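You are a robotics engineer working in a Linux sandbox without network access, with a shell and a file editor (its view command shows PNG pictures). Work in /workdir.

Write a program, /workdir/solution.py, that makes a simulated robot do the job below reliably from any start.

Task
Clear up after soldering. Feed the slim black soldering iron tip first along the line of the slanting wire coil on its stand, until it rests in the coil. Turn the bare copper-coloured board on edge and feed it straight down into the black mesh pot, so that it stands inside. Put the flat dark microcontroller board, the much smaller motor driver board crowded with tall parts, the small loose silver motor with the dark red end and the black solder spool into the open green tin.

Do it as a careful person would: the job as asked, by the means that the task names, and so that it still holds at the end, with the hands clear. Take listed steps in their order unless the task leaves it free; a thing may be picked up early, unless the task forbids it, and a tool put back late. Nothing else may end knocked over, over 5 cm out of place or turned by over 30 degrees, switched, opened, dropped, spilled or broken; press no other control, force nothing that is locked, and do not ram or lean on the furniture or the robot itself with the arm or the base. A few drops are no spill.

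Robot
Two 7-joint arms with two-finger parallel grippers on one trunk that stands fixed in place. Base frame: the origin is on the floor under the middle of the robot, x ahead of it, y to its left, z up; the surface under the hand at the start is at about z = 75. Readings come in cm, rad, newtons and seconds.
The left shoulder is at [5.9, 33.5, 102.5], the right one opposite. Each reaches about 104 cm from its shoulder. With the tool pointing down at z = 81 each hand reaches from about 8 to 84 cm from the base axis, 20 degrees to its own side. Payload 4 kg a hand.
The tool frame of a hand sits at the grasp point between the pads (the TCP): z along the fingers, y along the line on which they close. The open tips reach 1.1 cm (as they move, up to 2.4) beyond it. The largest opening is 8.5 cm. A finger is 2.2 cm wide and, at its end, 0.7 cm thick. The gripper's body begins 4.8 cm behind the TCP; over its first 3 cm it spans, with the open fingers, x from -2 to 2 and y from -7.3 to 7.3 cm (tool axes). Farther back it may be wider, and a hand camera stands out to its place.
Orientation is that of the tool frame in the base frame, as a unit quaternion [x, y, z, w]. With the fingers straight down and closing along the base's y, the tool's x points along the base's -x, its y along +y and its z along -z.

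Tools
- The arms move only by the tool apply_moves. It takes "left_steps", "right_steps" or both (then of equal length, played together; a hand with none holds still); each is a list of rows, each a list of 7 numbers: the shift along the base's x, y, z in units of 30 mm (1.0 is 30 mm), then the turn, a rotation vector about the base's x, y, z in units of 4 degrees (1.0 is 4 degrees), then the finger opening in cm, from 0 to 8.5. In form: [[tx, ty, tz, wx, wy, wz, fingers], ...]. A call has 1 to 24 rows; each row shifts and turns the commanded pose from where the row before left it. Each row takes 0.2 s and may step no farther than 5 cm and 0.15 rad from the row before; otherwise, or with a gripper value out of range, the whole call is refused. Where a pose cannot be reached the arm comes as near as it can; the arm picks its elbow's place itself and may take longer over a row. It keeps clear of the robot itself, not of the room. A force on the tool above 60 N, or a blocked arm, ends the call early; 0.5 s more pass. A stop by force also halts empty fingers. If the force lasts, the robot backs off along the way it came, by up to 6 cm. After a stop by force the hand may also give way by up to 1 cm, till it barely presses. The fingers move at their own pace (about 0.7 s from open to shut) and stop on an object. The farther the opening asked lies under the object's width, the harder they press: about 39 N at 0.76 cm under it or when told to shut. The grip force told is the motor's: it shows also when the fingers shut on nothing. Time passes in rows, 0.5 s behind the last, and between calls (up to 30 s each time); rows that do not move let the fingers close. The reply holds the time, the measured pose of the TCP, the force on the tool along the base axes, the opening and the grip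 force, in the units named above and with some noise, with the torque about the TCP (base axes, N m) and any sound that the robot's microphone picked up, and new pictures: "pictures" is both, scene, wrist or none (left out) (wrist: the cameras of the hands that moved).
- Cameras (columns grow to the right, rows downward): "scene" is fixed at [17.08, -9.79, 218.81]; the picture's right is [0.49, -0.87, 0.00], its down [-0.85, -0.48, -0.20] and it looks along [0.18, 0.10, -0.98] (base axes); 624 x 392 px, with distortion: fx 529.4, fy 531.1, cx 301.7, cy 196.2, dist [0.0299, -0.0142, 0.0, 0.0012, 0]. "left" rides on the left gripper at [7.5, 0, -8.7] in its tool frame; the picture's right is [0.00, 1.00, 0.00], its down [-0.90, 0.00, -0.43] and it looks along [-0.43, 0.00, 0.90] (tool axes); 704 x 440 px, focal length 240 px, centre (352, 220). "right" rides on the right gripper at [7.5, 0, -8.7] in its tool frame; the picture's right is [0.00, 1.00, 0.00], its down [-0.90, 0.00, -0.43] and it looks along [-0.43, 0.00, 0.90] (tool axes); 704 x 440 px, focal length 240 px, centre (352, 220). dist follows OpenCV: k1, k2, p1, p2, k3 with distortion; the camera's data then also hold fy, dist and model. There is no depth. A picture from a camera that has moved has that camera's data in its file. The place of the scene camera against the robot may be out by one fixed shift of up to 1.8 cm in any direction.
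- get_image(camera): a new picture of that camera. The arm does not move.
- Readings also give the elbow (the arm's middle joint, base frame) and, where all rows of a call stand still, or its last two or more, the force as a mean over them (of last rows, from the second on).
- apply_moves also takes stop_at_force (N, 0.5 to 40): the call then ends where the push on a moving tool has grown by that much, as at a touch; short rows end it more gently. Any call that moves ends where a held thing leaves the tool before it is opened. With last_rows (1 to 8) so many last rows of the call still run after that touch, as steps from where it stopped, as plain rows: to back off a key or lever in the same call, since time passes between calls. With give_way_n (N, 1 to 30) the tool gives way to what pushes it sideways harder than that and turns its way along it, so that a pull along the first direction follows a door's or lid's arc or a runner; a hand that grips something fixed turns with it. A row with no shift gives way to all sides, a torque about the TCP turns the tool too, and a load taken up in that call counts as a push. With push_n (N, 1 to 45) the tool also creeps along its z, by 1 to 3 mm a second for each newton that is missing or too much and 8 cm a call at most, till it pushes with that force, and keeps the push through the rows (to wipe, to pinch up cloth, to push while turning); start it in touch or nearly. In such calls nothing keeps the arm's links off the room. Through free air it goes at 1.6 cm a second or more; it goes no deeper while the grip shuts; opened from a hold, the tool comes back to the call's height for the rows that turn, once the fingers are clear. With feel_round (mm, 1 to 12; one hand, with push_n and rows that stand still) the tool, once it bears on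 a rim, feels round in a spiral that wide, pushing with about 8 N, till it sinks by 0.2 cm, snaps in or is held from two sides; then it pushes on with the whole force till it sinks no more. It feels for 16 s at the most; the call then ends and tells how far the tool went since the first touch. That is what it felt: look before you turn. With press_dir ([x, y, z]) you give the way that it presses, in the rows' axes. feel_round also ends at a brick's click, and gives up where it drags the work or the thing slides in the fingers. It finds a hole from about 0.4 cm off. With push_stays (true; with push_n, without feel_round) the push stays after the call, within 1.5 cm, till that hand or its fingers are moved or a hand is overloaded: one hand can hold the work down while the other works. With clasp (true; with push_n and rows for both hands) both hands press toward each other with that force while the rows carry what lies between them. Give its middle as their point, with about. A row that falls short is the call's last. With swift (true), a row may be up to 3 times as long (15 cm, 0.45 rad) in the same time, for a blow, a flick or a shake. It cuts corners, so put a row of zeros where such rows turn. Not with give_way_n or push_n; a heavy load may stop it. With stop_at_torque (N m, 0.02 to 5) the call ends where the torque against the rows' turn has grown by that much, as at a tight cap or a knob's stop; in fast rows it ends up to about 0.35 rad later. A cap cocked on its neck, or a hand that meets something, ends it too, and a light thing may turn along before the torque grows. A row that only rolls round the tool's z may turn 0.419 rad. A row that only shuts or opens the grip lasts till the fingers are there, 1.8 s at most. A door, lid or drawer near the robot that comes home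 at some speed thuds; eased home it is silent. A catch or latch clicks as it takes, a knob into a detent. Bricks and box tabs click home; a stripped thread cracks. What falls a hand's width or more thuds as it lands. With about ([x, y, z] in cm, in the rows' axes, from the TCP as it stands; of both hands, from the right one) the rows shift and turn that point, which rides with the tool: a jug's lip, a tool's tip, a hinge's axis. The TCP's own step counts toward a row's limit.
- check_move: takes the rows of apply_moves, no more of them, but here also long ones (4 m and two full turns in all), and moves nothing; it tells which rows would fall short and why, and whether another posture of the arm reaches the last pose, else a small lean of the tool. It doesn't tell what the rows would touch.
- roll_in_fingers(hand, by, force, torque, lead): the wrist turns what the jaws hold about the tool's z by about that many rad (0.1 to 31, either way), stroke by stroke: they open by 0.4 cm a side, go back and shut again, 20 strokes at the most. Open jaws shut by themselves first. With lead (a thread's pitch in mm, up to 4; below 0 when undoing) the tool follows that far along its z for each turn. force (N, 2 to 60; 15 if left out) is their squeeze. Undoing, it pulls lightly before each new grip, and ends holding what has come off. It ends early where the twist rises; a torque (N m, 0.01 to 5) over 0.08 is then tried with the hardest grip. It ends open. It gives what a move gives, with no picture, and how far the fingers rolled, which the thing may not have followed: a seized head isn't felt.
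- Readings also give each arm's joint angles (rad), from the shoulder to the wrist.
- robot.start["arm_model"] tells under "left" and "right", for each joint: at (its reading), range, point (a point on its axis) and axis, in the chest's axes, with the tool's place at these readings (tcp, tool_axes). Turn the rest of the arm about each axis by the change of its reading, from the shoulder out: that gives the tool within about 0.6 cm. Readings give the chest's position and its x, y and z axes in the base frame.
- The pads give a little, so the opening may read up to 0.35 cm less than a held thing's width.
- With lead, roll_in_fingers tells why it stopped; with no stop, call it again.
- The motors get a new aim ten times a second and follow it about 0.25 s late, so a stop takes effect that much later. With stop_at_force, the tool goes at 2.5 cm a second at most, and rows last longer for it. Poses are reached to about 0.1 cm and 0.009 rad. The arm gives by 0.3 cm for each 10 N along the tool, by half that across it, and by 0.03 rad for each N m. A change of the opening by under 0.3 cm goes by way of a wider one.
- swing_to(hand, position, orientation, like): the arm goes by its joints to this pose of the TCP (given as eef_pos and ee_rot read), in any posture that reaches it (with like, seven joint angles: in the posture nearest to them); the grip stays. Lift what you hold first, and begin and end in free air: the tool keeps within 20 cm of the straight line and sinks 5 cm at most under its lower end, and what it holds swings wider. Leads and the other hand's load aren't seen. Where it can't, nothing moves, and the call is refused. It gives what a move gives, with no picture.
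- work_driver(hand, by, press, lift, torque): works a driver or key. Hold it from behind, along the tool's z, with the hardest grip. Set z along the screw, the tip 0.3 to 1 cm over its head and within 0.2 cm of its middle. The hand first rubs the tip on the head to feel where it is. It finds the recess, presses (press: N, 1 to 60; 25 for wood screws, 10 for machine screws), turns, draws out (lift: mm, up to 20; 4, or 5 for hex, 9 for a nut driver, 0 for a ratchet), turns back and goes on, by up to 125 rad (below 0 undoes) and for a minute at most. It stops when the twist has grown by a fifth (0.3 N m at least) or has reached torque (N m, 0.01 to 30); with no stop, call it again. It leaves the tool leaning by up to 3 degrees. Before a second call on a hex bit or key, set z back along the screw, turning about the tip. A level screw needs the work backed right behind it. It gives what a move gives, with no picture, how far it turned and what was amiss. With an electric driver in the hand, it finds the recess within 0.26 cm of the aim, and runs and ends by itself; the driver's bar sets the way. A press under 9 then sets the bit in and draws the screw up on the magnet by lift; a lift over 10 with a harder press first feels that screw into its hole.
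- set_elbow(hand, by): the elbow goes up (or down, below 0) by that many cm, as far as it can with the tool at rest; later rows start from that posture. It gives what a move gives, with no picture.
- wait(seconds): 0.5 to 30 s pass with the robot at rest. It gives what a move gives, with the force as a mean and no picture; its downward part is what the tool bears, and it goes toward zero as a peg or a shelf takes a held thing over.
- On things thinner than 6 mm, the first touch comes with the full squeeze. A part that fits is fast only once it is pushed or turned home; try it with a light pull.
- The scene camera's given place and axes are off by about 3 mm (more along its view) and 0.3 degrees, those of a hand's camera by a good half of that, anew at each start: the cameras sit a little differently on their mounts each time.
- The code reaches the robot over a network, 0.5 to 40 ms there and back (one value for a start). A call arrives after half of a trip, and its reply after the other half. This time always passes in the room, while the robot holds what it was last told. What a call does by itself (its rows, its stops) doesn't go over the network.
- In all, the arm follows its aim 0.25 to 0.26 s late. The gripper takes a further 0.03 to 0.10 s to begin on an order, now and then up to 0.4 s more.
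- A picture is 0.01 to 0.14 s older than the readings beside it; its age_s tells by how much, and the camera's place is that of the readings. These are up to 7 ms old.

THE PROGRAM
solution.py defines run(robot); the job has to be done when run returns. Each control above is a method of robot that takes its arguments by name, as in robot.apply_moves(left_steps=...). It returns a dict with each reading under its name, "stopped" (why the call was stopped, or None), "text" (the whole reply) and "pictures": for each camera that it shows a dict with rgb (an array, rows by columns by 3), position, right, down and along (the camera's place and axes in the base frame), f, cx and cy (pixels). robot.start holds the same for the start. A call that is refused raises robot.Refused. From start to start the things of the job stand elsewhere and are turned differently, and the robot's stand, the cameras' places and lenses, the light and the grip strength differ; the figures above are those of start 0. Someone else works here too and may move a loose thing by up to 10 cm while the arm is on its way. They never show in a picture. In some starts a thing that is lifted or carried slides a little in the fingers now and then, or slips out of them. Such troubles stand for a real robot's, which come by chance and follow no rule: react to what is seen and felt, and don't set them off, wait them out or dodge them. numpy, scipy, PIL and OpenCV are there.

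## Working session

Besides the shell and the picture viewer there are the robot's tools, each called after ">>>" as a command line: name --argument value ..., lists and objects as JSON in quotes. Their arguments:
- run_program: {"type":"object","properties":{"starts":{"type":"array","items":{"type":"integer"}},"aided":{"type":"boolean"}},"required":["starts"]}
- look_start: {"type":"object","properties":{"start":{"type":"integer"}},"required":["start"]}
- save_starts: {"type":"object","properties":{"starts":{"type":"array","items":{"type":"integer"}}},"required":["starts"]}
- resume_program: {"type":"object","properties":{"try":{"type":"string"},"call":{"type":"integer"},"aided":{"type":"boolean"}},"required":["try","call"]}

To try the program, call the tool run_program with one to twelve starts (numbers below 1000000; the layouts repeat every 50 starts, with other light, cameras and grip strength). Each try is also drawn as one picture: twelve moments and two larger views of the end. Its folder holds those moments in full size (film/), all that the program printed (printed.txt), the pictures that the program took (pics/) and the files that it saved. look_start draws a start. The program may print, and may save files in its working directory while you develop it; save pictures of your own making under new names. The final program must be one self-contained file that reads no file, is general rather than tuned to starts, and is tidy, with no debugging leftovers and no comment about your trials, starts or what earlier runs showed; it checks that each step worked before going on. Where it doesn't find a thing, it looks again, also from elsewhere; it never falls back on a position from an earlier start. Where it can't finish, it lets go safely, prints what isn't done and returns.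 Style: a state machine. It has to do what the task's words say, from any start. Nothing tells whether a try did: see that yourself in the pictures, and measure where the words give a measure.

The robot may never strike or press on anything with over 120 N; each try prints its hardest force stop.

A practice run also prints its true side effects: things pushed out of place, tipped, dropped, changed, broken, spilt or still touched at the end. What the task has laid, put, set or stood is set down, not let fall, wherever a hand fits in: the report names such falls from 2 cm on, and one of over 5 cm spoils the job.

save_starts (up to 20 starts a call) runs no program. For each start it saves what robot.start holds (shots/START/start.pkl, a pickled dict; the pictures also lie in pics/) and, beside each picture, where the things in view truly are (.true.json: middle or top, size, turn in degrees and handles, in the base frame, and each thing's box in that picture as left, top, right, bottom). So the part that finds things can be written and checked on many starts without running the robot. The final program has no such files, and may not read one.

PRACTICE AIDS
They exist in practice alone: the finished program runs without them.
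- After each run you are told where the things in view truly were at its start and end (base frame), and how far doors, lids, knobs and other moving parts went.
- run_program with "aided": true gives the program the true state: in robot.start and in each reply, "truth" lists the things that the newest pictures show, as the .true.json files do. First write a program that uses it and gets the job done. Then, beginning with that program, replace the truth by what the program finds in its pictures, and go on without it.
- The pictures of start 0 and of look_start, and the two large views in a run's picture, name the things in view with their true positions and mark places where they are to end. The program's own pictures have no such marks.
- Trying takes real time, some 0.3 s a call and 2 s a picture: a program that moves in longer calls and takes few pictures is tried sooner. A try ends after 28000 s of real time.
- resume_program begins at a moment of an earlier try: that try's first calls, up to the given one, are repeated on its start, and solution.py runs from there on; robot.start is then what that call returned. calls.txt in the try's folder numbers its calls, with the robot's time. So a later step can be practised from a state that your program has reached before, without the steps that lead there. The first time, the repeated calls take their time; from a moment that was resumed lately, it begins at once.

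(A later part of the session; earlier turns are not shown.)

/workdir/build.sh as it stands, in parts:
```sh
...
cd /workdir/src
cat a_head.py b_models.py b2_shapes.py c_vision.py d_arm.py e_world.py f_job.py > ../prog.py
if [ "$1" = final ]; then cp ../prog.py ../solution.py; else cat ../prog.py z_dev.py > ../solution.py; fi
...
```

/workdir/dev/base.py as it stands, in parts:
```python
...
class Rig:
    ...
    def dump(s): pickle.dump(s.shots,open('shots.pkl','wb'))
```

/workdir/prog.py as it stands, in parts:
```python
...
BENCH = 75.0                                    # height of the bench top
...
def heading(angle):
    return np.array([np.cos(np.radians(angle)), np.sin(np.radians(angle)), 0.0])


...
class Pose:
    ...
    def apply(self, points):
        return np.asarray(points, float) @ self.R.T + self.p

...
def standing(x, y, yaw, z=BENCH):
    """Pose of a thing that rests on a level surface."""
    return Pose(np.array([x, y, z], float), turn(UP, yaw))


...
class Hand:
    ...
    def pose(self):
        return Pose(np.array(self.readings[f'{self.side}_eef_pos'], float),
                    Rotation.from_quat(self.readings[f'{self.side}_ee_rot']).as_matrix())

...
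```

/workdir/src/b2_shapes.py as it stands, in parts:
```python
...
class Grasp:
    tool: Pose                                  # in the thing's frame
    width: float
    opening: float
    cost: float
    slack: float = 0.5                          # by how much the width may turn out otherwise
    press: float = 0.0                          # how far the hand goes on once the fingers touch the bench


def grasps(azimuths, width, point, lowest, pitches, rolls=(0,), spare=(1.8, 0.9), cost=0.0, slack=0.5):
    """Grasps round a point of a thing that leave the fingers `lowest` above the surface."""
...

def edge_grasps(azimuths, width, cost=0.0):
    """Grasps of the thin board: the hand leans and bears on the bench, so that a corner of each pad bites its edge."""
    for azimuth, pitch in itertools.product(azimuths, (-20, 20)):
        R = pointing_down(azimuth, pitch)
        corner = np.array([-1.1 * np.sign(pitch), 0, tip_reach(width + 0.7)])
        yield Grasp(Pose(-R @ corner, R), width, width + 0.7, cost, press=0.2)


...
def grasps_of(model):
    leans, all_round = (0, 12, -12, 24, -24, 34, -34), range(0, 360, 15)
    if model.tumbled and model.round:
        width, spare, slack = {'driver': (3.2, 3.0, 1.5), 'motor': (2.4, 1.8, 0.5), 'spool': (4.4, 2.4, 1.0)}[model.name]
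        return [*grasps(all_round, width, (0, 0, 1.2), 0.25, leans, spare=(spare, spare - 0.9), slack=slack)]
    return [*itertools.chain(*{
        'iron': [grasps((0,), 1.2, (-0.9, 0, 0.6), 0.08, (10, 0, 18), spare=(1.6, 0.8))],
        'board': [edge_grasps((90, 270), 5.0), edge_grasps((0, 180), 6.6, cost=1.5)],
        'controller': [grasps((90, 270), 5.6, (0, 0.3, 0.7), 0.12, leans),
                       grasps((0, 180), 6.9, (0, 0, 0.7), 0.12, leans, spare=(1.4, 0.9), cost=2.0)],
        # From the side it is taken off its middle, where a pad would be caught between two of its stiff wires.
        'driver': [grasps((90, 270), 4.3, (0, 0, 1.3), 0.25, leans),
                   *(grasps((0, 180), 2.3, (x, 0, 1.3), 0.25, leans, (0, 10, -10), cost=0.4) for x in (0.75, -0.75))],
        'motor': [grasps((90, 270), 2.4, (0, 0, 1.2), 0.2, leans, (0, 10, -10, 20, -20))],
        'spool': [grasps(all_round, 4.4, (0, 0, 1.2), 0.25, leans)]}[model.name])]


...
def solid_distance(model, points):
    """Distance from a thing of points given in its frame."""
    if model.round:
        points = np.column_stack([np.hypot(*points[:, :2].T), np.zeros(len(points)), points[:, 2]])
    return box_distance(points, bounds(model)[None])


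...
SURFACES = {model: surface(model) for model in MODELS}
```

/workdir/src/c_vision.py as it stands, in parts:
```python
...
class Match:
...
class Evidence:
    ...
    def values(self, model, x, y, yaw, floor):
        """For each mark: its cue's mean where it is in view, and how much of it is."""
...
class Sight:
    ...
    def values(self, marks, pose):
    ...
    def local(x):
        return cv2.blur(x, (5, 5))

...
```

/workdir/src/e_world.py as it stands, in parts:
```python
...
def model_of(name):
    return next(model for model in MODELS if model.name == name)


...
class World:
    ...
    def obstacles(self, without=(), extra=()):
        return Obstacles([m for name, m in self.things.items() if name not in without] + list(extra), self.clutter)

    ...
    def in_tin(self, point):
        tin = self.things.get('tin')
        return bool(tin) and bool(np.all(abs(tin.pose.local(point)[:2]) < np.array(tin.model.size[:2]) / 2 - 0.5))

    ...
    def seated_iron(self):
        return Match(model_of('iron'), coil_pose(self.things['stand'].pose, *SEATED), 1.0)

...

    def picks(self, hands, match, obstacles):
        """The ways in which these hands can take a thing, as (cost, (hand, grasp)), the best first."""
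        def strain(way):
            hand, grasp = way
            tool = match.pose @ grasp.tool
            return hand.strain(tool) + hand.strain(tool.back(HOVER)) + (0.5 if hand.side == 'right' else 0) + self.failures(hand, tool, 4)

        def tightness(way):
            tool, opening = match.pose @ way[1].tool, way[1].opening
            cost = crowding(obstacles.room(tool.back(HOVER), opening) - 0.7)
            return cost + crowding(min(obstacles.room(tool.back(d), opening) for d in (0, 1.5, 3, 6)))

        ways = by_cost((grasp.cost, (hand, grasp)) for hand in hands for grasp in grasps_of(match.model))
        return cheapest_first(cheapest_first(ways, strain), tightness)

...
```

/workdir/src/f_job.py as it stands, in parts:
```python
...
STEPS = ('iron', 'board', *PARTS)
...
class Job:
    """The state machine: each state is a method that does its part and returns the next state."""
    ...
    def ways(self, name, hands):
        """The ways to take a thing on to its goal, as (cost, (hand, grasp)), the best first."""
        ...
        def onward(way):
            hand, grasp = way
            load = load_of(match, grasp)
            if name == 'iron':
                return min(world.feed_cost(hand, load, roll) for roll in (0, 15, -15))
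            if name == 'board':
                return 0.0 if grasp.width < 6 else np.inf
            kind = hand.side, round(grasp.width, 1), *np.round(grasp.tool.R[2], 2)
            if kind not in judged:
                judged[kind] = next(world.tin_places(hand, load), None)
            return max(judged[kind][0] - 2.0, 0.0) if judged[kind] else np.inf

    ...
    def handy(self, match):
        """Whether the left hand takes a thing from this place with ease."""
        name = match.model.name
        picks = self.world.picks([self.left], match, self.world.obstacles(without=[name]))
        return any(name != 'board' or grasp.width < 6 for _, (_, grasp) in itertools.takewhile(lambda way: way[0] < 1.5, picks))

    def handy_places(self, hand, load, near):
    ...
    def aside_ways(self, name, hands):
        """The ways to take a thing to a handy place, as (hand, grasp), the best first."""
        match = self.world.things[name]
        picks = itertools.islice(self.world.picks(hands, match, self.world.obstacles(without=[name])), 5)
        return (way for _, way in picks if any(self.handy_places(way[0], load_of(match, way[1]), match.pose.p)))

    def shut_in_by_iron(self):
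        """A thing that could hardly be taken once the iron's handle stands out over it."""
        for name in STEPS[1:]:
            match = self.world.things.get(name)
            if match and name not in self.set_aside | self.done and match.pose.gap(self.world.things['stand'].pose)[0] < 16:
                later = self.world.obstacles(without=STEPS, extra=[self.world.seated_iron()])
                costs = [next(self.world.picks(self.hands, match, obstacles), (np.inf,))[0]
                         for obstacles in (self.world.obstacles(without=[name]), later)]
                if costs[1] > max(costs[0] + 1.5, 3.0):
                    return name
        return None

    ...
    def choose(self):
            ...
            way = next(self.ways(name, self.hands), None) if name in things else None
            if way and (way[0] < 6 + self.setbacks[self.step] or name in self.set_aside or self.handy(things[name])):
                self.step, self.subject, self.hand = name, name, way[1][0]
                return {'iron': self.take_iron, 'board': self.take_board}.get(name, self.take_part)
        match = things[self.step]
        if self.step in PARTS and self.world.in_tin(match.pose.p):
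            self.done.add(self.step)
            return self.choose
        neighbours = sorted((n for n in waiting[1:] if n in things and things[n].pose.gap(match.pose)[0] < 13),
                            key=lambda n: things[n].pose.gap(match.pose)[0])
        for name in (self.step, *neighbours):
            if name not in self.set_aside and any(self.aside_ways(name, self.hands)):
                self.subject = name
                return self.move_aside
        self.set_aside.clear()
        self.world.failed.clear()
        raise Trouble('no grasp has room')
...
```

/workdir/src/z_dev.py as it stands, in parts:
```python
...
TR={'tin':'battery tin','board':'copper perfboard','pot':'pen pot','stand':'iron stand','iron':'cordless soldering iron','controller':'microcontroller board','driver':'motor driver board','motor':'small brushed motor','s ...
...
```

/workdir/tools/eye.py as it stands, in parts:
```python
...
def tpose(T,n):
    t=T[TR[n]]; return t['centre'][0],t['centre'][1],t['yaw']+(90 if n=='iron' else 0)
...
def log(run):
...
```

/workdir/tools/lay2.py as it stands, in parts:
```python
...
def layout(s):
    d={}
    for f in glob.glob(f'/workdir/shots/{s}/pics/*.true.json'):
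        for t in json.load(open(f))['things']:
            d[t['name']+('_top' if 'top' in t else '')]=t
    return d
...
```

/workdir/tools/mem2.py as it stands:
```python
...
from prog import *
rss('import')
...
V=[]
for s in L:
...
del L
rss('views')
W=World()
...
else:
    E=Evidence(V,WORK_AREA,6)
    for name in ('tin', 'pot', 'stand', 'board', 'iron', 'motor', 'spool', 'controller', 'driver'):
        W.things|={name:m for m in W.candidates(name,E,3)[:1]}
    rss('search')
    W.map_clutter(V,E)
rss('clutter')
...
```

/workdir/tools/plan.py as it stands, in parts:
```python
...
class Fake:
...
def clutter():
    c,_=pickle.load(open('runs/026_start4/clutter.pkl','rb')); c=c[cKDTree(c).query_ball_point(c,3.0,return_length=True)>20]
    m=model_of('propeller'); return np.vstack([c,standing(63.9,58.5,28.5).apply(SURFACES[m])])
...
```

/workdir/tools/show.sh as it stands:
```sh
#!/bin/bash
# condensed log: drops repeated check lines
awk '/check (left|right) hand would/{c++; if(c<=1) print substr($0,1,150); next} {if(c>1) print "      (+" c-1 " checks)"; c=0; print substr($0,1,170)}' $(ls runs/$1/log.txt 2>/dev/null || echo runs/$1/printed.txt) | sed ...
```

```bash
cd /workdir && cat src/b_models.py; tools/show.sh 043_start130 | cut -c1-150 | sed -n 1,90p
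```

```text
# ---------------------------------------------------------------- what the things look like

@dataclass(frozen=True)
class Mark:
    """Points, at one height in a thing's own frame, where a cue is expected (or ruled out)."""
    cue: str
    z: float
    points: np.ndarray
    weight: float = 1.0
    normals: np.ndarray = None                  # directions across an edge, in rad
    absent: bool = False


def segment(a, b, spacing=0.12):
    count = max(2, int(np.linalg.norm(np.subtract(b, a)) / spacing))
    return np.linspace(a, b, count)


def edges(z, lines, weight=1.0, absent=False):
    parts = [segment(a, b) for a, b in lines]
    normals = [np.full(len(p), np.arctan2(*(p[-1] - p[0])[::-1]) + np.pi / 2) for p in parts]
    return Mark('edge', z, np.vstack(parts), weight, np.concatenate(normals), absent)


def outline(x, y, corner=0.0):
    """The sides of a rectangle with these half sizes."""
    a, b = x - corner, y - corner
    return [((-a, y), (a, y)), ((-a, -y), (a, -y)), ((x, -b), (x, b)), ((-x, -b), (-x, b))]


def circle(radius, spacing=0.12):
    angles = np.linspace(0, 2 * np.pi, max(6, int(2 * np.pi * radius / spacing)), endpoint=False)
    return radius * np.column_stack([np.cos(angles), np.sin(angles)])


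def rings(z, radii, weight=1.0):
    points = np.vstack([circle(r) for r in radii])
    return Mark('edge', z, points, weight, np.arctan2(points[:, 1], points[:, 0]))


def patch(cue, z, boxes, weight=1.0, absent=False):
    """A cue that fills boxes given as (x0, x1, y0, y1)."""
    points = []
    for x0, x1, y0, y1 in boxes:
        spacing = max(0.12, np.sqrt((x1 - x0) * (y1 - y0) / 600))
        xs, ys = (np.linspace(a, b, max(1, round((b - a) / spacing)) + 1) for a, b in ((x0, x1), (y0, y1)))
        points += itertools.product(xs, ys)
    return Mark(cue, z, np.array(points), weight, absent=absent)


def stroke(cue, z, lines, weight=1.0, absent=False):
    return Mark(cue, z, np.vstack([segment(a, b) for a, b in lines]), weight, absent=absent)


def border(cue, z, x, y, weight=1.0, absent=False):
    return stroke(cue, z, outline(x, y), weight, absent)


def hoop(cue, z, radii, weight=1.0, absent=False):
    return Mark(cue, z, np.vstack([circle(r) for r in radii]), weight, absent=absent)


@dataclass(frozen=True, eq=False)
class Model:
    """A thing in one of its resting positions; its frame is under its middle, on the surface."""
    name: str
    size: tuple
    marks: tuple
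    period: float                               # turn after which it looks the same; 0 if round
    sure: float                                 # score from which a match counts
    round: bool = False
    tumbled: bool = False                       # whether it only comes to lie like this by a fall

    @property
    def radius(self):
        return max(np.linalg.norm(m.points, axis=1).max() for m in self.marks)


COIL_SLANT = 55.0
COIL_AXIS = np.array([np.cos(np.radians(COIL_SLANT)), 0.0, np.sin(np.radians(COIL_SLANT))])
COIL_SEAT = np.array([-1.89, 0.0, 1.2])         # where the tip comes to rest, in the stand's frame
COIL_LENGTH = 5.7
COIL_MOUTH = COIL_SEAT + COIL_LENGTH * COIL_AXIS


def coil_slice(z, half):
    x = COIL_SEAT[0] + (z - COIL_SEAT[2]) / np.tan(np.radians(COIL_SLANT))
    return patch('brass', z, [(x - half, x + half, -half, half)], 0.6)


def blade_edges(z, side):
    """The leading or trailing edges of the drone's propeller, which reaches out over the bench."""
    widths = ((1.8, 0.5), (4.0, 0.9), (5.8, 1.15), (7.5, 1.05), (9.4, 0.72), (11.0, 0.25))
    return edges(z, [((end * a[0], end * side * a[1]), (end * b[0], end * side * b[1]))
                     for end in (1, -1) for a, b in zip(widths, widths[1:])])


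MODELS = [
    Model('tin', (17.0, 13.0, 5.0), (
        edges(5.0, outline(8.4, 6.4, 0.8)),
        patch('green', 3.5, [(-8, 8, -6, 6)]),
        border('green', 5.0, 8.0, 6.0),
        border('green', 5.0, 9.1, 7.1, absent=True)), 180, 0.55),
    Model('board', (5.0, 6.6, 0.16), (
        edges(0.16, outline(2.5, 3.3)),
        patch('copper', 0.16, [(-2.3, 2.3, -3.1, 3.1)]),
        border('copper', 0.16, 2.3, 3.1),
        border('copper', 0.16, 2.9, 3.7, 2, absent=True)), 180, 0.6),
    Model('pot', (8.0, 8.0, 9.8), (
        rings(9.8, (3.72, 4.0), 3),
        rings(0.3, (3.75, 3.95)),
        hoop('coloured', 9.8, (3.86,), 2, absent=True)), 0, 0.33, round=True),
    Model('stand', (6.0, 3.0, 6.4), (
        edges(0.3, outline(3.0, 1.5)),
        coil_slice(2.05, 0.4), coil_slice(3.5, 0.5), coil_slice(5.0, 0.6),
        border('brass', 3.5, 3.4, 2.2, 2, absent=True)), 360, 0.55),
    Model('iron', (12.5, 1.3, 1.3), (
        edges(0.65, [((-5.8, 0.6), (-0.5, 0.66)), ((0.8, 0.52), (3.3, 0.52))], 0.7),
        edges(0.65, [((-5.8, -0.6), (-0.5, -0.66)), ((0.8, -0.52), (3.3, -0.52))], 0.7),
        edges(0.65, [((3.8, y), (6.0, y / 3)) for y in (-0.2, 0.2)]),
        edges(0.65, [((3.55, -0.5), (3.55, 0.5))], 0.5),
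        edges(0.65, [((-6.25, -0.3), (-6.25, 0.3))], 0.3),
        stroke('white', 0.65, [((3.7, 0), (6.0, 0))], 0.7),
        stroke('dark', 0.65, [((-1.0, y), (3.3, y)) for y in (-0.36, 0.36)], 0.7),
        edges(0.65, [((4.0, y), (6.0, y)) for y in (-0.65, 0.65)], absent=True),
        edges(0.65, [((6.6, y), (7.6, y)) for y in (-0.2, 0.2)], absent=True),
        edges(0.65, [((-7.6, y), (-6.7, y)) for y in (-0.6, -0.2, 0.2, 0.6)], absent=True),
        edges(0.65, [((-6.0, y), (6.0, y)) for y in (-1.4, 1.4)], absent=True),
        stroke('white', 0.65, [((6.6, 0), (7.6, 0))], absent=True),
        stroke('busy', 0.65, [((4.2, y), (6.0, y)) for y in (-0.65, 0.65)], 2, absent=True),
        stroke('coloured', 0.65, [((-6.0, 0), (6.0, 0))], 2, absent=True)), 360, 0.4),
    Model('controller', (5.6, 6.9, 1.4), (
        edges(0.3, outline(2.8, 3.45)),
        patch('blue', 0.3, [(-2.5, 2.5, -3.3, 2.9)]),
        border('blue', 0.3, 3.3, 3.95, 2, absent=True),
        patch('brass', 1.05, [(-2.7, -2.55, -1.1, 3.1)], 0.4),
        patch('brass', 1.05, [(2.55, 2.7, -1.1, 3.1)], 0.4),
        patch('white', 0.65, [(-1.25, -0.45, -1.55, -1.25), (-0.2, 1.0, -2.15, -1.85),
                             (-1.5, -1.0, -3.3, -2.8)], 0.4)), 360, 0.36),
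    Model('driver', (4.4, 2.4, 2.7), (
        patch('busy', 1.5, [(-1.6, 1.7, -0.8, 0.8)]),
        stroke('brass', 1.5, [((-1.85, 0.6), (-1.25, 0.0))]),
        stroke('brass', 2.05, [((-1.3, 0.0), (0.1, 0.85))]),
        stroke('brass', 2.4, [((0.7, 0.5), (1.1, 0.25)), ((1.2, -0.7), (1.4, -0.9))], 0.7),
        stroke('white', 2.4, [((-0.3, -0.55), (1.4, 0.0)), ((0.3, 0.2), (0.55, -0.25))]),
        stroke('white', 1.5, [((1.6, -0.1), (2.0, -0.1))], 0.5),
        patch('red', 0.65, [(-0.9, -0.3, 0.25, 0.6)], 0.4),
        patch('blue', 0.3, [(-1.1, 0.0, -1.1, -0.75), (0.0, 1.5, 0.9, 1.15)], 0.3),
        edges(0.3, [((-1.2, y), (1.5, y)) for y in (-1.2, 1.2)], 0.8),
        border('busy', 1.5, 2.9, 1.9, 2, absent=True),
        border('copper', 1.5, 2.9, 1.9, 3, absent=True),
        stroke('white', 2.05, [((-1.3, 0.0), (0.0, 0.8))], absent=True),
        stroke('brass', 2.4, [((-0.1, -0.5), (0.9, -0.2))], absent=True)), 360, 0.47),
    Model('motor', (2.4, 2.8, 2.4), (
        edges(1.5, [((x, -1.3), (x, 1.3)) for x in (-1.22, 1.22)]),
        edges(1.5, [((x, 1.7), (x, 2.2)) for x in (-0.13, 0.13)], 0.12),
        patch('white', 2.05, [(-0.6, 0.6, -0.9, 1.25)], 0.8),
        patch('red', 2.05, [(-1.1, 1.1, -1.45, -1.1)]),
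        edges(2.05, [((-0.9, y), (0.9, y)) for y in (-0.3, 0.2, 0.7)], absent=True),
        patch('coloured', 2.05, [(-0.8, 0.8, -0.6, 1.1)], 1.5, absent=True),
        patch('white', 1.5, [(-1.9, -1.6, -1.5, 1.5), (1.6, 1.9, -1.5, 1.5), (-1.2, 1.2, -2.0, -1.5)], 2, absent=True),
        patch('red', 2.05, [(-2.4, -1.7, -1.6, -0.9), (1.7, 2.4, -1.6, -0.9), (-1.0, 1.0, -2.8, -2.1), (-0.8, 0.8, -0.5, 1.1)],
              3, absent=True)), 360, 0.41),
    Model('spool', (4.4, 4.4, 3.4), (
        rings(2.05, (2.17,)),
        rings(2.05, (1.62,)),
        hoop('brass', 2.05, (0.12, 0.3), 0.7),
        hoop('dark', 2.05, (1.2, 1.9), 1.5),
        hoop('brass', 2.05, (1.2, 1.9), 2, absent=True)), 0, 0.55, round=True),
    Model('propeller', (22.8, 2.4, 24.3), (
        blade_edges(22.0, -1),
        blade_edges(22.6, 1),
        hoop('brass', 20.0, (0.9, 1.2), 0.7),
        stroke('coloured', 22.6, [((3 * x, 0), (9 * x, 0)) for x in (1, -1)], absent=True),
        stroke('busy', 22.6, [((6 * x, 0), (9 * x, 0)) for x in (1, -1)], absent=True)), 180, 0.35),
    Model('controller', (5.6, 6.9, 1.4), (      # on its back
        edges(1.2, outline(2.8, 3.45)),
        patch('blue', 1.2, [(-2.5, 2.5, -3.2, 3.2)]),
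        patch('busy', 1.2, [(-1.8, 1.8, -1.8, 1.8)], 2, absent=True),
        border('blue', 1.2, 3.3, 3.95, 2, absent=True)), 180, 0.45, tumbled=True),
    Model('driver', (4.4, 4.4, 2.4), (          # on its side
        hoop('busy', 1.5, (0.4, 0.8, 1.2), 2),
        hoop('brass', 1.5, (0.4, 0.8, 1.2, 1.6), 0.3),
        hoop('white', 1.5, (0.4, 0.8, 1.2, 1.6), 0.3),
        hoop('busy', 1.5, (2.5, 3.0), 6, absent=True)), 0, 0.4, round=True, tumbled=True),
    Model('motor', (2.4, 2.4, 2.8), (           # on its end
        rings(2.7, (1.15,)),
        hoop('white', 2.7, (0.4, 0.8)),
        hoop('busy', 2.7, (0.6,), absent=True),
        hoop('white', 2.7, (1.7, 2.0), 3, absent=True)), 0, 0.58, round=True, tumbled=True),
    Model('spool', (4.6, 4.6, 3.4), (           # on its head
        rings(2.3, (2.1,), 2),
        rings(2.3, (0.55,)),
        hoop('busy', 2.3, (1.1, 1.5), 3, absent=True),
        hoop('coloured', 2.3, (1.1, 1.5), 3, absent=True)), 0, 0.38, round=True, tumbled=True),
]


# Marks for things that don't lie level. The coil's are in the frame of the iron that rests in it.
COIL_MARKS = (patch('brass', 0.6, [(0.7, 3.3, -0.65, 0.65)]),
              stroke('brass', 0.6, [((0.5, y), (3.5, y)) for y in (-1.1, 1.1)], 2, absent=True),
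              stroke('brass', 0.6, [((0.0, -0.6), (0.0, 0.6))], 2, absent=True))
HANDLE_MARKS = (edges(0.6, [((-5.6, 0.62), (-0.2, 0.64))]),
                edges(0.6, [((-5.6, -0.62), (-0.2, -0.64))]),
                edges(0.6, [((-6.25, -0.3), (-6.25, 0.3))], 0.3),
                edges(0.6, [((-5.6, y), (-0.2, y)) for y in (-1.4, 1.4)], absent=True))
SHADED_BOARD_MARKS = (patch('coloured', 0.08, [(-2.3, 2.3, -3.1, 3.1)]),
                      border('coloured', 0.08, 2.2, 3.0),
                      border('coloured', 0.08, 3.0, 4.1, 2, absent=True))
[0] survey survey/None t=0.0 cpu=0
   [2] SWING clock: 8.6
left_eef_pos: [47.0, 33.97, 114.01]
left_ee_rot: [1.0, -0.003, -0.003, 0.0]
left_contact_ [-0.03, 0.234, -0.003, 1.288, 0.0, 1.625, 0.031]
   [4] SWING clock: 16.4
left_eef_pos: [47.0, 33.98, 114.0]
left_ee_rot: [1.0, -0.003, -0.003, 0.0]
left_contact_ [-0.028, 0.229, 0.007, 1.293, -0.007, 1.62, 0.035]
   survey tin#0 0.81 seen 1.00 [46.57 21.59 75.  ] 174 err [ 0.17 -0.01] -0.0
   survey pot#2 0.60 seen 1.00 [ 51.75 -14.69  75.  ] 1 err [-0.05  0.01] -0.2
   survey stand#3 0.67 seen 1.00 [61.93 -3.02 75.  ] -88 err [-0.07 -0.02] 1.6
   survey board#1 0.96 seen 1.00 [51.04  1.59 75.  ] 170 err [-0.06 -0.01] 0.1
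   survey iron#4 0.52 seen 1.00 [43.62 -3.85 75.  ] 0 err [-0.18 -0.05] 0.3
   survey motor#7 0.71 seen 1.00 [45.95 34.93 75.  ] 137 err [-0.15  0.03] 1.2
   survey spool#8 0.80 seen 1.00 [55.53 57.14 75.  ] 7 err [-0.17 -0.16] -0.5
   survey controller#5 0.46 seen 1.00 [47.82  9.97 75.  ] -89 err [-0.18 -0.03] 0.9
   survey driver#6 0.56 seen 1.00 [65.6   6.02 75.  ] -88 err [0.   0.02] 0.6
   clutter 3751 spots 196
   mount right [-0.14 -0.09  0.17] [-0.12 -0.01 -0.01]
   mount left [-0.02 -0.06 -0.11] [ 0.1  -0.11 -0.04]
[100] take_iron iron/iron t=145.1 cpu=76
   [109] spot r2.5 v3 stand#3 0.83 seen 0.99 [62.   -2.96 75.  ] -90 err [-0.    0.04] -0.0
   [112] spot r2.5 v1 iron#4 0.76 seen 0.97 [43.72 -3.74 75.  ] 0 err [-0.08  0.06] 0.1
   TRUTH cordless soldering iron [43.8, -3.8, 75.6] -> [47.9, -8.8, 75.6] -102.0 90
   TRUTH cordless soldering iron [47.9, -8.8, 75.6] -> [48.3, -9.5, 75.6] -102.0 90
   [115] spot r2.5 v1 iron#4 0.23 seen 0.92 [44.29 -7.4  75.  ] -31 err [-4.01  2.1 ] -19.3
   [115] spot r14 v1 iron#4 0.34 seen 0.94 [48.24 -9.41 75.  ] 170 err [-0.06  0.09] -177.7
   [122] spot r2.5 v2 iron#4 0.16 seen 0.98 [41.42 -2.91 75.  ] 104 err [-6.88  6.59] 115.5
   [122] spot r14 v2 iron#4 0.33 seen 0.97 [48.26 -9.32 75.  ] -13 err [-0.04  0.18] -1.3
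   [135] spot r3 v2 iron#4 0.40 seen 0.98 [48.22 -9.38 75.  ] -12 err [-0.08  0.12] 0.1
   [138] spot r2.5 v1 iron#4 0.43 seen 0.97 [48.28 -9.49 75.  ] 169 err [-0.02  0.01] -178.9
iron: no clear way for the left hand
[138] recover iron/iron t=257.3 cpu=89
[139] move_aside iron/board t=265.7 cpu=89
   [142] spot r2.5 v1 board#1 0.99 seen 0.97 [51.1   1.59 75.  ] 170 err [-0.   -0.01] 0.0
   [145] spot r2.5 v1 board#1 0.99 seen 0.97 [51.09  1.6  75.  ] 170 err [-0.01 -0.  ] 0.1
   [149] 282.2 left STOP p[51.04, 1.24, 77.22] F[-0.5, 0.3, 0.4] w5.72
   [151] fingers left 3.70 w4.94 g24.5 F[-3.4, 1.6, 9.4] p[50.96  1.29 77.38] z[-0.06 -0.34 -0.94] az-100
   [152] HELD board off [ 0.05 -0.05 -0.02] -0.1 w 4.94 z 78.7
   [156] 294.4 left STOP p[52.03, -0.29, 77.37] F[-0.2, 0.6, 0.4] w4.94
   [157] fingers left 5.54 w5.52 g0.1 F[-0.6, 0.2, 0.0] p[52.05 -0.24 77.36] z[-0.   -0.35 -0.94] az-90
   [161] spot r2.5 v1 board#1 0.99 seen 0.97 [ 5.2e+01 -4.0e-02  7.5e+01] 0 err [-0.   -0.04] 0.3
iron: no grasp has room
[161] recover iron/None t=301.5 cpu=90
[162] move_aside iron/board t=304.4 cpu=90
   [165] spot r2.5 v1 board#1 0.99 seen 0.97 [ 5.201e+01 -1.000e-02  7.500e+01] 0 err [ 0.01 -0.01] 0.1
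   [168] spot r2.5 v1 board#1 0.99 seen 0.97 [ 5.202e+01 -1.000e-02  7.500e+01] 0 err [ 0.02 -0.01] 0.2
   [176] 322.6 left STOP p[51.99, -0.42, 77.2] F[0.0, 0.2, 0.8] w5.72
   [178] fingers left 3.70 w4.98 g23.7 F[-1.7, 0.9, 5.9] p[51.97 -0.46 77.37] z[ 0.   -0.34 -0.94] az-90
   [179] HELD board off [-0.   -0.05  0.07] -0.4 w 4.98 z 78.6
   [183] 333.7 left STOP p[51.93, -0.52, 77.38] F[-0.3, -1.1, 1.0] w4.98
   [184] fingers left 5.58 w5.65 g0.0 F[1.2, -0.6, 1.2] p[51.93 -0.52 77.38] z[-0.   -0.34 -0.94] az-90
   [188] spot r2.5 v1 board#1 0.99 seen 0.97 [51.92 -0.08 75.  ] -0 err [0.02 0.02] -0.4
iron: no grasp has room
[188] recover iron/None t=340.6 cpu=92
[189] move_aside iron/board t=343.7 cpu=92
   [192] spot r2.5 v1 board#1 0.99 seen 0.97 [ 5.193e+01 -4.000e-02  7.500e+01] -0 err [0.03 0.06] -0.2
   [195] spot r2.5 v1 board#1 0.99 seen 0.97 [ 5.193e+01 -7.000e-02  7.500e+01] -0 err [0.03 0.03] -0.2
   [198] 356.0 left STOP p[51.81, -0.39, 77.2] F[-0.1, 0.9, 0.8] w5.71
   [200] fingers left 3.70 w4.94 g25.3 F[-1.7, 0.6, 6.1] p[51.83 -0.4  77.38] z[-0.   -0.34 -0.94] az-90
   [201] HELD board off [ 0.02  0.04 -0.06] -0.3 w 4.94 z 78.7
   [205] 367.2 left STOP p[51.98, -0.42, 77.39] F[-0.4, -0.1, 0.7] w4.94
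   [206] fingers left 5.54 w5.52 g0.1 F[0.0, 0.3, -0.1] p[52.07 -0.37 77.33] z[ 0.   -0.34 -0.94] az-90
   [210] spot r2.5 v1 board#1 0.99 seen 0.97 [52.01 -0.09 75.  ] 0 err [0.01 0.01] 0.1
iron: no grasp has room
[210] recover iron/None t=374.7 cpu=93
[211] move_aside iron/board t=377.7 cpu=93
   [214] spot r2.5 v1 board#1 0.99 seen 0.97 [51.95 -0.09 75.  ] 0 err [-0.05  0.01] 0.1
   [217] spot r2.5 v1 board#1 0.99 seen 0.97 [51.99 -0.1  75.  ] 0 err [-0.01  0.  ] 0.3
   [224] 394.4 left STOP p[51.98, -0.54, 77.22] F[0.0, -0.5, 0.2] w5.72
   [226] fingers left 3.70 w4.95 g24.7 F[-1.9, 1.7, 6.2] p[51.98 -0.54 77.38] z[ 0.   -0.34 -0.94] az-90
   [227] HELD board off [ 0.   -0.03 -0.03] -0.1 w 4.95 z 78.7
   [231] 405.8 left STOP p[51.96, -0.44, 77.37] F[-0.5, -0.4, 0.3] w4.95
   [232] fingers left 5.55 w5.52 g0.1 F[-0.6, 0.3, -0.7] p[51.97 -0.45 77.37] z[-0.01 -0.34 -0.94] az-90
   [236] spot r2.5 v1 board#1 0.99 seen 0.97 [5.201e+01 2.000e-02 7.500e+01] -1 err [0.01 0.02] 0.3
iron: no grasp has room
[236] recover iron/None t=412.2 cpu=94
[237] move_aside iron/board t=415.2 cpu=94
   [240] spot r2.5 v1 board#1 0.99 seen 0.97 [51.99 -0.   75.  ] -1 err [-0.01 -0.  ] 0.3
   [243] spot r2.5 v1 board#1 0.99 seen 0.97 [5.197e+01 1.000e-02 7.500e+01] -1 err [-0.03  0.01] 0.3
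   [247] 428.3 left STOP p[51.95, -0.37, 77.22] F[1.1, -0.1, 0.6] w5.73
   [249] fingers left 3.70 w4.98 g23.7 F[-1.4, 0.7, 5.3] p[51.93 -0.34 77.39] z[-0.   -0.35 -0.94] az-91
   [250] HELD board off [-0.01 -0.03 -0.01] -0.0 w 4.98 z 78.7
   [254] 439.3 left STOP p[52.07, -0.31, 77.37] F[-0.2, -0.6, 0.9] w4.98
   [255] fingers left 5.58 w5.67 g0.1 F[0.4, 0.3, -0.6] p[52.08 -0.3  77.36] z[-0.   -0.35 -0.94] az-90
   [259] spot r2.5 v1 board#1 0.99 seen 0.97 [5.209e+01 6.000e-02 7.500e+01] 0 err [-0.01  0.06] 0.2
iron: no grasp has room
[259] recover iron/None t=446.1 cpu=95
[260] move_aside iron/board t=449.0 cpu=95
```

```bash
cd /workdir && cat tools/plan.py | cut -c1-260; cat tools/ed.py; ls tools; cat tools/mem2.py | cut -c1-220
```

```text
# offline dry run of the planner on true layouts
from tools.eye import *
from tools.lay2 import layout
class Fake:
    class Refused(Exception): pass
    start={'left_eef_pos':[40,42,106],'right_eef_pos':[40,-42,106],'left_ee_rot':[1,0,0,0],'right_ee_rot':[1,0,0,0],'left_grip_width':3,'right_grip_width':3,'left_joint angles':[0]*7,'right_joint angles':[0]*7}
    def check_move(s,**k): return {}
def put(h,p): h.readings[h.side+'_eef_pos']=p.p; h.readings[h.side+'_ee_rot']=Rotation.from_matrix(p.R).as_quat()
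def desc(h,g,m):
    t=m.pose@g.tool; return f'{h.side[0]}{h.azimuth(t):.0f} p{np.degrees(np.arcsin(t.R[2,0])):.0f} r{np.degrees(np.arcsin(t.R[2,1])):.0f}'+(f' w{g.width}' if g.cost>=1.5 else '')
def clutter():
    c,_=pickle.load(open('runs/026_start4/clutter.pkl','rb')); c=c[cKDTree(c).query_ball_point(c,3.0,return_length=True)>20]
    m=model_of('propeller'); return np.vstack([c,standing(63.9,58.5,28.5).apply(SURFACES[m])])
def dry(s,seed=0):
    T=layout(s); J=Job(Fake()); W=J.world; t0=time.time(); rng=np.random.default_rng(seed)
    if 'pen pot' not in T and 'pen pot_top' in T: T['pen pot']=dict(centre=T['pen pot_top']['top'],yaw=0)
    if any(v not in T for v in TR.values()): return print(s,'incomplete')
    for n in TR: W.things[n]=Match(model_of(n),standing(*tpose(T,n)),1)
    dx,dy=W.things['iron'].pose.p[:2]-(38.8,-8.8)
    W.clutter=clutter()+(dx,dy,0)
    among=cv2.convexHull(np.array([m.pose.p[:2] for m in W.things.values()],np.float32))
    W.free_spots=np.array([q for q in itertools.product(np.arange(36.0,60+dx,2),np.arange(-30.0,45,2)) if cv2.pointPolygonTest(among,q,True)>1.0])
    o=f'{s}: '
    for _ in range(20):
        try: st=J.choose().__name__
        except Trouble as e: o+=f'TROUBLE {J.step} {e}; '; J.setbacks[J.step]+=1; continue
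        n=J.subject
        if st=='review': break
        if st=='choose': continue
        m=W.things[n]
        if st=='move_aside':
            J.set_aside.add(n); w=next(J.aside_ways(n,J.hands),None)
            if not w: o+=f'NOASIDE {n}; '; continue
            pl=next(J.handy_places(w[0],load_of(m,w[1]),m.pose.p)); W.things[n]=Match(m.model,pl,1); o+=f'ASIDE {n} {desc(*w,m)} {np.linalg.norm(pl.p-m.pose.p):.0f}cm; '; continue
        c,(h,g)=next(J.ways(n,[J.hand])); J.done.add(n)
        if c>1.5 or n in PARTS and abs(g.tool.R[2,2])<0.95: o+=f'{n[:3]} {c:.1f} {desc(h,g,m)}'
        else: o+=n[:1]
        if n=='iron': W.things[n]=W.seated_iron()
        elif n=='board': del W.things[n]
        else:
            pc,pl=next(W.tin_places(h,load_of(m,g))); W.things[n]=Match(m.model,pl.shifted([*rng.normal(0,0.15,2),0]),1)
            if pc>3.0 or pl.p[2]>76 or n=="controller": o+=' @%.1f,%.1f,%.1f c%.1f'%(*W.things['tin'].pose.local(pl.p),pc)
        o+='; '
    print(o,f'{time.time()-t0:.0f}s',flush=True)
if __name__=='__main__':
    for s in sys.argv[1:]: dry(int(s))

def sub(path, old, new):
    path='/workdir/src/'+path
    s=open(path).read(); assert s.count(old)==1, (path, old[:60], s.count(old)); open(path,'w').write(s.replace(old,new))
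def between(path, a, b, new):
    path='/workdir/src/'+path
    s=open(path).read(); assert s.count(a)==1,(path,a,s.count(a)); i=s.index(a); j=s.index(b,i+1) if b else len(s); open(path,'w').write(s[:i]+new+s[j:])
ba.py
bgrip.py
c1.py
c2.py
cal.py
close.py
closev.py
coil.py
dat.py
drv.py
e1.py
e2.py
e3.py
ed.py
eye.py
g1.py
g2.py
g3.py
g4.py
g5.py
geo.py
ik.py
lay.py
lay2.py
m1.py
m2.py
meet.py
mem.py
mem2.py
mont.py
odd.py
odd2.py
p1.py
p2.py
p3.py
p4.py
plan.py
pp.py
res.py
rt.py
rt2.py
setb.sh
show.sh
slips.py
snap.py
surv.py
sv.py
sv2.py
t1.py
t2.py
tinb.py
tinc.py
tind.py
tmp.py
tmp2.py
zoom.py
import sys,time,resource,glob,pickle
from prog import *
rss('import')
L=sum((pickle.load(open(f,'rb')) for f in sorted(glob.glob(f'runs/{sys.argv[1]}/log0[01].pkl'))),[])[:32]
col={c:[s for s in pickle.load(open(f'runs/{sys.argv[1]}/log01.pkl','rb')) if s['cam']==c][-1]['colour'] for c in ('left','right')}
V=[]
for s in L:
    p=dict(s['pic']); p['rgb']=cv2.imdecode(p['png'],1); V.append(View(p,Pose(np.zeros(3)),col[s['cam']],s['width']))
del L
rss('views')
W=World()
if hasattr(W,'survey'): W.survey(V)
else:
    E=Evidence(V,WORK_AREA,6)
    for name in ('tin', 'pot', 'stand', 'board', 'iron', 'motor', 'spool', 'controller', 'driver'):
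        W.things|={name:m for m in W.candidates(name,E,3)[:1]}
    rss('search')
    W.map_clutter(V,E)
rss('clutter')
print({n:(round(m.score,2),m.pose.p[:2].round(1).tolist()) for n,m in W.things.items()},len(W.clutter),len(W.free_spots))
```

```bash
cd /workdir && grep -H "TRUTH" runs/0[234]*/log.txt | grep -v "tin\b" | awk -F'TRUTH' '{print $1 $2}' | python3 -c "
import sys,re,numpy as np
for l in sys.stdin:
    m=re.findall(r'\[([^\]]*)\]',l)
    a=np.array(eval(m[0]));b=np.array(eval(m[1]))
    if abs(a[2]-b[2])<0.15 and a[2]<77 and np.linalg.norm(a-b)>1.0: print(l.strip().replace('runs/','').replace('/log.txt:   ','')[:130], round(float(np.linalg.norm(a-b)),1))
" | tail -50
```

```text
033_start57 motor driver board [64.9, -2.2, 76.4] -> [67.1, 3.7, 76.4] -168.0 0 6.3
033_start57 motor driver board [67.1, 3.8, 76.4] -> [67.7, 5.5, 76.4] -168.0 0 1.8
035_start60 small brushed motor [51.4, 51.9, 76.2] -> [46.6, 51.5, 76.1] 68.0 22 4.8
035_start60 small brushed motor [46.1, 51.5, 76.1] -> [42.6, 51.8, 76.1] 69.0 22 3.5
036_start56 cordless soldering iron [43.8, -3.8, 75.6] -> [52.9, -4.2, 75.6] -80.0 90 9.1
036_start64 cordless soldering iron [48.8, -8.8, 75.6] -> [50.3, -9.0, 75.6] -88.0 90 1.5
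036_start64 cordless soldering iron [50.9, -9.1, 75.6] -> [58.2, -10.5, 75.6] -80.0 90 7.4
037_start68 cordless soldering iron [48.8, -8.8, 75.6] -> [52.0, -17.1, 75.6] -107.0 90 8.9
037_start69 copper perfboard [52.1, -39.7, 75.1] -> [51.9, -40.8, 75.1] -27.0 0 1.1
037_start69 copper perfboard [51.9, -41.0, 75.1] -> [50.6, -48.4, 75.1] -27.0 0 7.5
037_start74 solder spool [43.2, 47.7, 76.7] -> [48.0, 45.5, 76.7] 162.0 0 5.3
038_start77 copper perfboard [57.3, -20.2, 75.1] -> [54.0, -15.7, 75.1] -106.0 0 5.6
038_start77 copper perfboard [53.9, -15.6, 75.1] -> [53.1, -14.5, 75.1] -106.0 0 1.4
038_start85 cordless soldering iron [43.8, -8.8, 75.6] -> [45.1, -8.2, 75.6] -88.0 90 1.4
038_start85 cordless soldering iron [45.8, -7.9, 75.6] -> [52.7, -5.0, 75.6] -73.0 90 7.5
038_start88 motor driver board [61.8, -6.9, 76.4] -> [58.7, -11.1, 76.4] -103.0 0 5.2
039_start101 cordless soldering iron [48.8, -8.8, 75.6] -> [56.2, -8.3, 75.6] -79.0 90 7.4
039_start102 small brushed motor [40.3, 49.3, 76.2] -> [43.7, 44.6, 76.1] -12.0 22 5.8
039_start102 small brushed motor [43.8, 44.5, 76.1] -> [44.7, 43.0, 76.1] -13.0 22 1.7
039_start104 cordless soldering iron [38.8, -8.8, 75.6] -> [43.5, -9.8, 75.6] -86.0 90 4.8
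039_start104 cordless soldering iron [43.5, -9.8, 75.6] -> [44.6, -10.1, 75.6] -85.0 90 1.1
039_start104 cordless soldering iron [44.6, -10.1, 75.6] -> [47.5, -10.9, 75.6] -82.0 90 3.0
040_start111 solder spool [76.9, 24.5, 76.7] -> [71.9, 23.1, 76.7] 69.0 0 5.2
040_start111 solder spool [71.7, 23.0, 76.7] -> [69.2, 22.3, 76.7] 68.0 0 2.6
040_start112 copper perfboard [43.6, -26.3, 75.1] -> [43.1, -23.0, 75.1] 0.0 0 3.3
040_start112 copper perfboard [43.0, -22.7, 75.1] -> [42.4, -19.4, 75.1] -1.0 0 3.4
040_start114 copper perfboard [57.7, -10.6, 75.1] -> [57.0, -11.5, 75.1] -117.0 0 1.1
040_start114 copper perfboard [56.8, -11.7, 75.1] -> [53.5, -15.2, 75.1] -117.0 0 4.8
040_start115 microcontroller board [48.8, 1.9, 75.7] -> [51.0, -0.9, 75.7] -88.0 0 3.6
040_start115 microcontroller board [51.5, -1.5, 75.7] -> [52.8, -3.3, 75.7] -82.0 0 2.2
040_start116 cordless soldering iron [38.8, -3.8, 75.6] -> [40.1, -4.6, 75.6] -89.0 90 1.5
040_start116 cordless soldering iron [40.3, -4.8, 75.6] -> [44.0, -7.3, 75.6] -88.0 90 4.5
040_start117 copper perfboard [59.7, -13.6, 75.1] -> [60.6, -14.2, 75.1] 136.0 0 1.1
040_start120 motor driver board [60.0, -6.0, 76.4] -> [60.2, -11.2, 76.4] 64.0 0 5.2
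042_start113 cordless soldering iron [43.8, -8.8, 75.6] -> [44.5, -10.1, 75.6] -91.0 90 1.5
042_start113 cordless soldering iron [44.8, -10.7, 75.6] -> [46.5, -14.2, 75.6] -102.0 90 3.9
042_start121 copper perfboard [49.0, -29.1, 75.1] -> [51.6, -33.6, 75.1] -1.0 0 5.2
042_start123 cordless soldering iron [44.0, -8.5, 75.6] -> [47.3, -4.3, 75.6] -92.0 90 5.3
042_start124 copper perfboard [52.1, -8.0, 75.1] -> [54.1, -3.1, 75.1] 60.0 0 5.3
042_start124 copper perfboard [54.1, -3.1, 75.1] -> [55.2, -0.3, 75.1] 60.0 0 3.0
043_start127 copper perfboard [57.3, -20.2, 75.1] -> [49.3, -17.8, 75.1] -106.0 0 8.4
043_start130 cordless soldering iron [43.8, -3.8, 75.6] -> [47.9, -8.8, 75.6] -102.0 90 6.5
043_start133 copper perfboard [53.4, -30.6, 75.1] -> [55.8, -33.0, 75.1] 180.0 0 3.4
043_start133 copper perfboard [55.8, -33.0, 75.1] -> [57.8, -34.9, 75.1] 180.0 0 2.8
043_start133 copper perfboard [57.8, -34.9, 75.1] -> [59.8, -36.9, 75.1] 180.0 0 2.8
```

```bash
cd /workdir && cat > /tmp/e1.py <<'EOF'
from tools.ed import *
sub('b2_shapes.py', """    press: float = 0.0                          # how far the hand goes on once the fingers touch the bench
""", """    press: float = 0.0                          # how far the hand goes on once the fingers touch the bench
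    makeshift: bool = False                     # whether it only serves to move the thing to a handier place
""")
sub('b2_shapes.py', """def edge_grasps(azimuths, width, cost=0.0):""", """def edge_grasps(azimuths, width):""")
sub('b2_shapes.py', """        yield Grasp(Pose(-R @ corner, R), width, width + 0.7, cost, press=0.2)
""", """        yield Grasp(Pose(-R @ corner, R), width, width + 0.7, 0.0, press=0.2)


def makeshifts(options):
    return (replace(grasp, cost=grasp.cost + 1.5, makeshift=True) for grasp in options)
""")
sub('b2_shapes.py', """        'iron': [grasps((0,), 1.2, (-0.9, 0, 0.6), 0.08, (10, 0, 18), spare=(1.6, 0.8))],
        'board': [edge_grasps((90, 270), 5.0), edge_grasps((0, 180), 6.6, cost=1.5)],
""", """        # The iron is taken ahead of its switch.
        'iron': [grasps((0,), 1.2, (-0.9, 0, 0.6), 0.08, (10, 0, 18), spare=(1.6, 0.8)),
                 *(makeshifts(grasps((0, 180), 1.2, (x, 0, 0.6), 0.08, leans, (0, 15, -15, 30, -30), (1.6, 0.8), cost))
                   for x, cost in ((-0.9, 0.0), (1.8, 1.0)))],
        'board': [edge_grasps((90, 270), 5.0), makeshifts(edge_grasps((0, 180), 6.6))],
""")
sub('e_world.py', """    def picks(self, hands, match, obstacles):""", """    def picks(self, hands, match, obstacles, makeshift=False):""")
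sub('e_world.py', """for hand in hands for grasp in grasps_of(match.model))
""", """for hand in hands for grasp in grasps_of(match.model) if makeshift or not grasp.makeshift)
""")
sub('f_job.py', """                return 0.0 if grasp.width < 6 else np.inf
""", """                return 0.0
""")
sub('f_job.py', """        name = match.model.name
        picks = self.world.picks([self.left], match, self.world.obstacles(without=[name]))
        return any(name != 'board' or grasp.width < 6 for _, (_, grasp) in itertools.takewhile(lambda way: way[0] < 1.5, picks))
""", """        return next(self.world.picks([self.left], match, self.world.obstacles(without=[match.model.name])), (np.inf,))[0] < 1.5
""")
sub('f_job.py', """self.world.obstacles(without=[name])), 5)
""", """self.world.obstacles(without=[name]), makeshift=True), 5)
""")
sub('f_job.py', """                costs = [next(self.world.picks(self.hands, match, obstacles), (np.inf,))[0]
""", """                costs = [next(self.world.picks(self.hands, match, obstacles, makeshift=True), (np.inf,))[0]
""")
EOF
python3 -c "exec(open('/tmp/e1.py').read())" && ./build.sh && cat > tools/moved.py <<'EOF'
# how often a displaced thing has no grasp
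from tools.plan import *
import collections
def world(s):
    T=layout(s); J=Job(Fake()); W=J.world
    if 'pen pot' not in T and 'pen pot_top' in T: T['pen pot']=dict(centre=T['pen pot_top']['top'],yaw=0)
    if any(v not in T for v in TR.values()): return None
    for n in TR: W.things[n]=Match(model_of(n),standing(*tpose(T,n)),1)
    dx,dy=W.things['iron'].pose.p[:2]-(38.8,-8.8)
    W.clutter=CL+(dx,dy,0); W.front=35.8+dx
    among=cv2.convexHull(np.array([m.pose.p[:2] for m in W.things.values()],np.float32))
    W.free_spots=np.array([q for q in itertools.product(np.arange(36.0,60+dx,2),np.arange(-30.0,45,2)) if cv2.pointPolygonTest(among,q,True)>1.0])
    return J
CL=clutter()
if __name__=='__main__':
  rng=np.random.default_rng(int(sys.argv[1])); C=collections.Counter(); bad=[]
  for s in range(int(sys.argv[2]),int(sys.argv[3])):
    J=world(s)
    if not J: continue
    W=J.world
    for n in STEPS:
        m0=W.things[n]
        for k in range(int(sys.argv[4])):
            for _ in range(50):
                p=m0.pose.p+heading(rng.uniform(0,360))*rng.uniform(5,10); m=Match(m0.model,standing(*p[:2],m0.pose.yaw+rng.uniform(-20,20)),1)
                O=W.obstacles(without=[n]); q=O.points[O.points[:,2]<BENCH+m.model.size[2]+0.3]
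                gap=solid_distance(m.model,m.pose.local(q)).min()
                if gap>0.15 and not W.in_tin(p) and p[0]>W.front-1 and np.linalg.norm((p-W.things['pot'].pose.p)[:2])>4: break
            W.things[n]=m
            w=next(J.ways(n,J.hands),None)
            if w: r='direct'
            elif any(J.aside_ways(n,J.hands)): r='aside'
            else:
                near=[o for o in STEPS[STEPS.index(n)+1:] if W.things[o].pose.gap(m.pose)[0]<13]
                r='neighbour' if any(W.picks(J.hands,m,W.obstacles(without=[n,*near]),True)) else 'NONE'
                g={o:round(float(solid_distance(m.model,m.pose.local(x.pose.apply(SURFACES[x.model]))).min()),1) for o,x in W.things.items() if o!=n}
                print(s,n,r,p[:2].round(1),round(m.pose.yaw),'gap',round(gap,1),{o:v for o,v in g.items() if v<4},flush=True); bad.append((s,n,p,m.pose.yaw,r))
            C[n,r]+=1
        if n=='iron': W.things[n]=W.seated_iron()
        else: del W.things[n]
  print(sorted(C.items())); pickle.dump(bad,open(f'/tmp/bad{sys.argv[2]}.pkl','wb'))
EOF
(timeout 550 python3 -m tools.moved 1 0 20 8 > /tmp/m1.txt 2>&1 & timeout 550 python3 -m tools.moved 2 20 40 8 > /tmp/m2.txt 2>&1; wait); cat /tmp/m1.txt /tmp/m2.txt | cut -c1-420 | head -90
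```

```text
0 motor NONE [41.2 14.3] 5 gap 1.0 {'tin': 1.0}
5 board NONE [ 46.7 -32.6] 176 gap 21.6 {'pot': 0.6}
5 board NONE [ 47.  -30.5] -172 gap 19.6 {'pot': 0.6}
7 controller NONE [82.  10.3] 167 gap 14.2 {}
7 controller NONE [82.8 12.1] -179 gap 16.0 {}
13 board NONE [ 58.4 -14.1] 167 gap 0.2 {'stand': 0.2}
14 board NONE [ 71.4 -13.5] -31 gap 1.3 {'stand': 1.3}
14 board NONE [ 71.2 -13.2] -44 gap 1.0 {'stand': 1.0}
14 board NONE [ 59.5 -20.5] -42 gap 7.8 {'pot': 0.8}
14 board NONE [ 60.  -22.8] -45 gap 9.1 {'pot': 0.6}
17 board NONE [65.8 -9.8] 151 gap 1.4 {'stand': 1.4}
17 board neighbour [ 50.9 -10.6] 123 gap 7.3 {'controller': 0.3, 'driver': 2.8}
17 board NONE [66.6 -8.3] 149 gap 1.3 {'stand': 1.3}
17 board neighbour [55.3 -9. ] 154 gap 1.9 {'stand': 1.9, 'controller': 0.3, 'driver': 1.5}
[(('board', 'NONE'), 9), (('board', 'aside'), 84), (('board', 'direct'), 65), (('board', 'neighbour'), 2), (('controller', 'NONE'), 2), (('controller', 'direct'), 158), (('driver', 'direct'), 160), (('iron', 'aside'), 11), (('iron', 'direct'), 149), (('motor', 'NONE'), 1), (('motor', 'direct'), 159), (('spool', 'direct'), 160)]
20 board NONE [ 67.9 -46.6] 107 gap 27.3 {'pot': 0.9}
20 board NONE [ 60.4 -45.9] 141 gap 26.2 {'pot': 0.6}
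24 board NONE [ 56.  -12.7] 51 gap 5.5 {}
27 board NONE [ 62.7 -14.7] -114 gap 0.2 {'stand': 0.2}
35 controller NONE [76.8 11.5] 7 gap 13.1 {}
35 controller NONE [75.9 15.5] 0 gap 13.9 {}
35 controller NONE [77.2 15.8] 22 gap 14.1 {}
36 board NONE [ 58.6 -46.1] -12 gap 37.4 {'pot': 0.6}
36 driver NONE [62.  19.4] 166 gap 0.2 {'tin': 0.2}
[(('board', 'NONE'), 5), (('board', 'aside'), 76), (('board', 'direct'), 71), (('controller', 'NONE'), 3), (('controller', 'direct'), 149), (('driver', 'NONE'), 1), (('driver', 'direct'), 151), (('iron', 'aside'), 11), (('iron', 'direct'), 141), (('motor', 'direct'), 152), (('spool', 'direct'), 152)]
```

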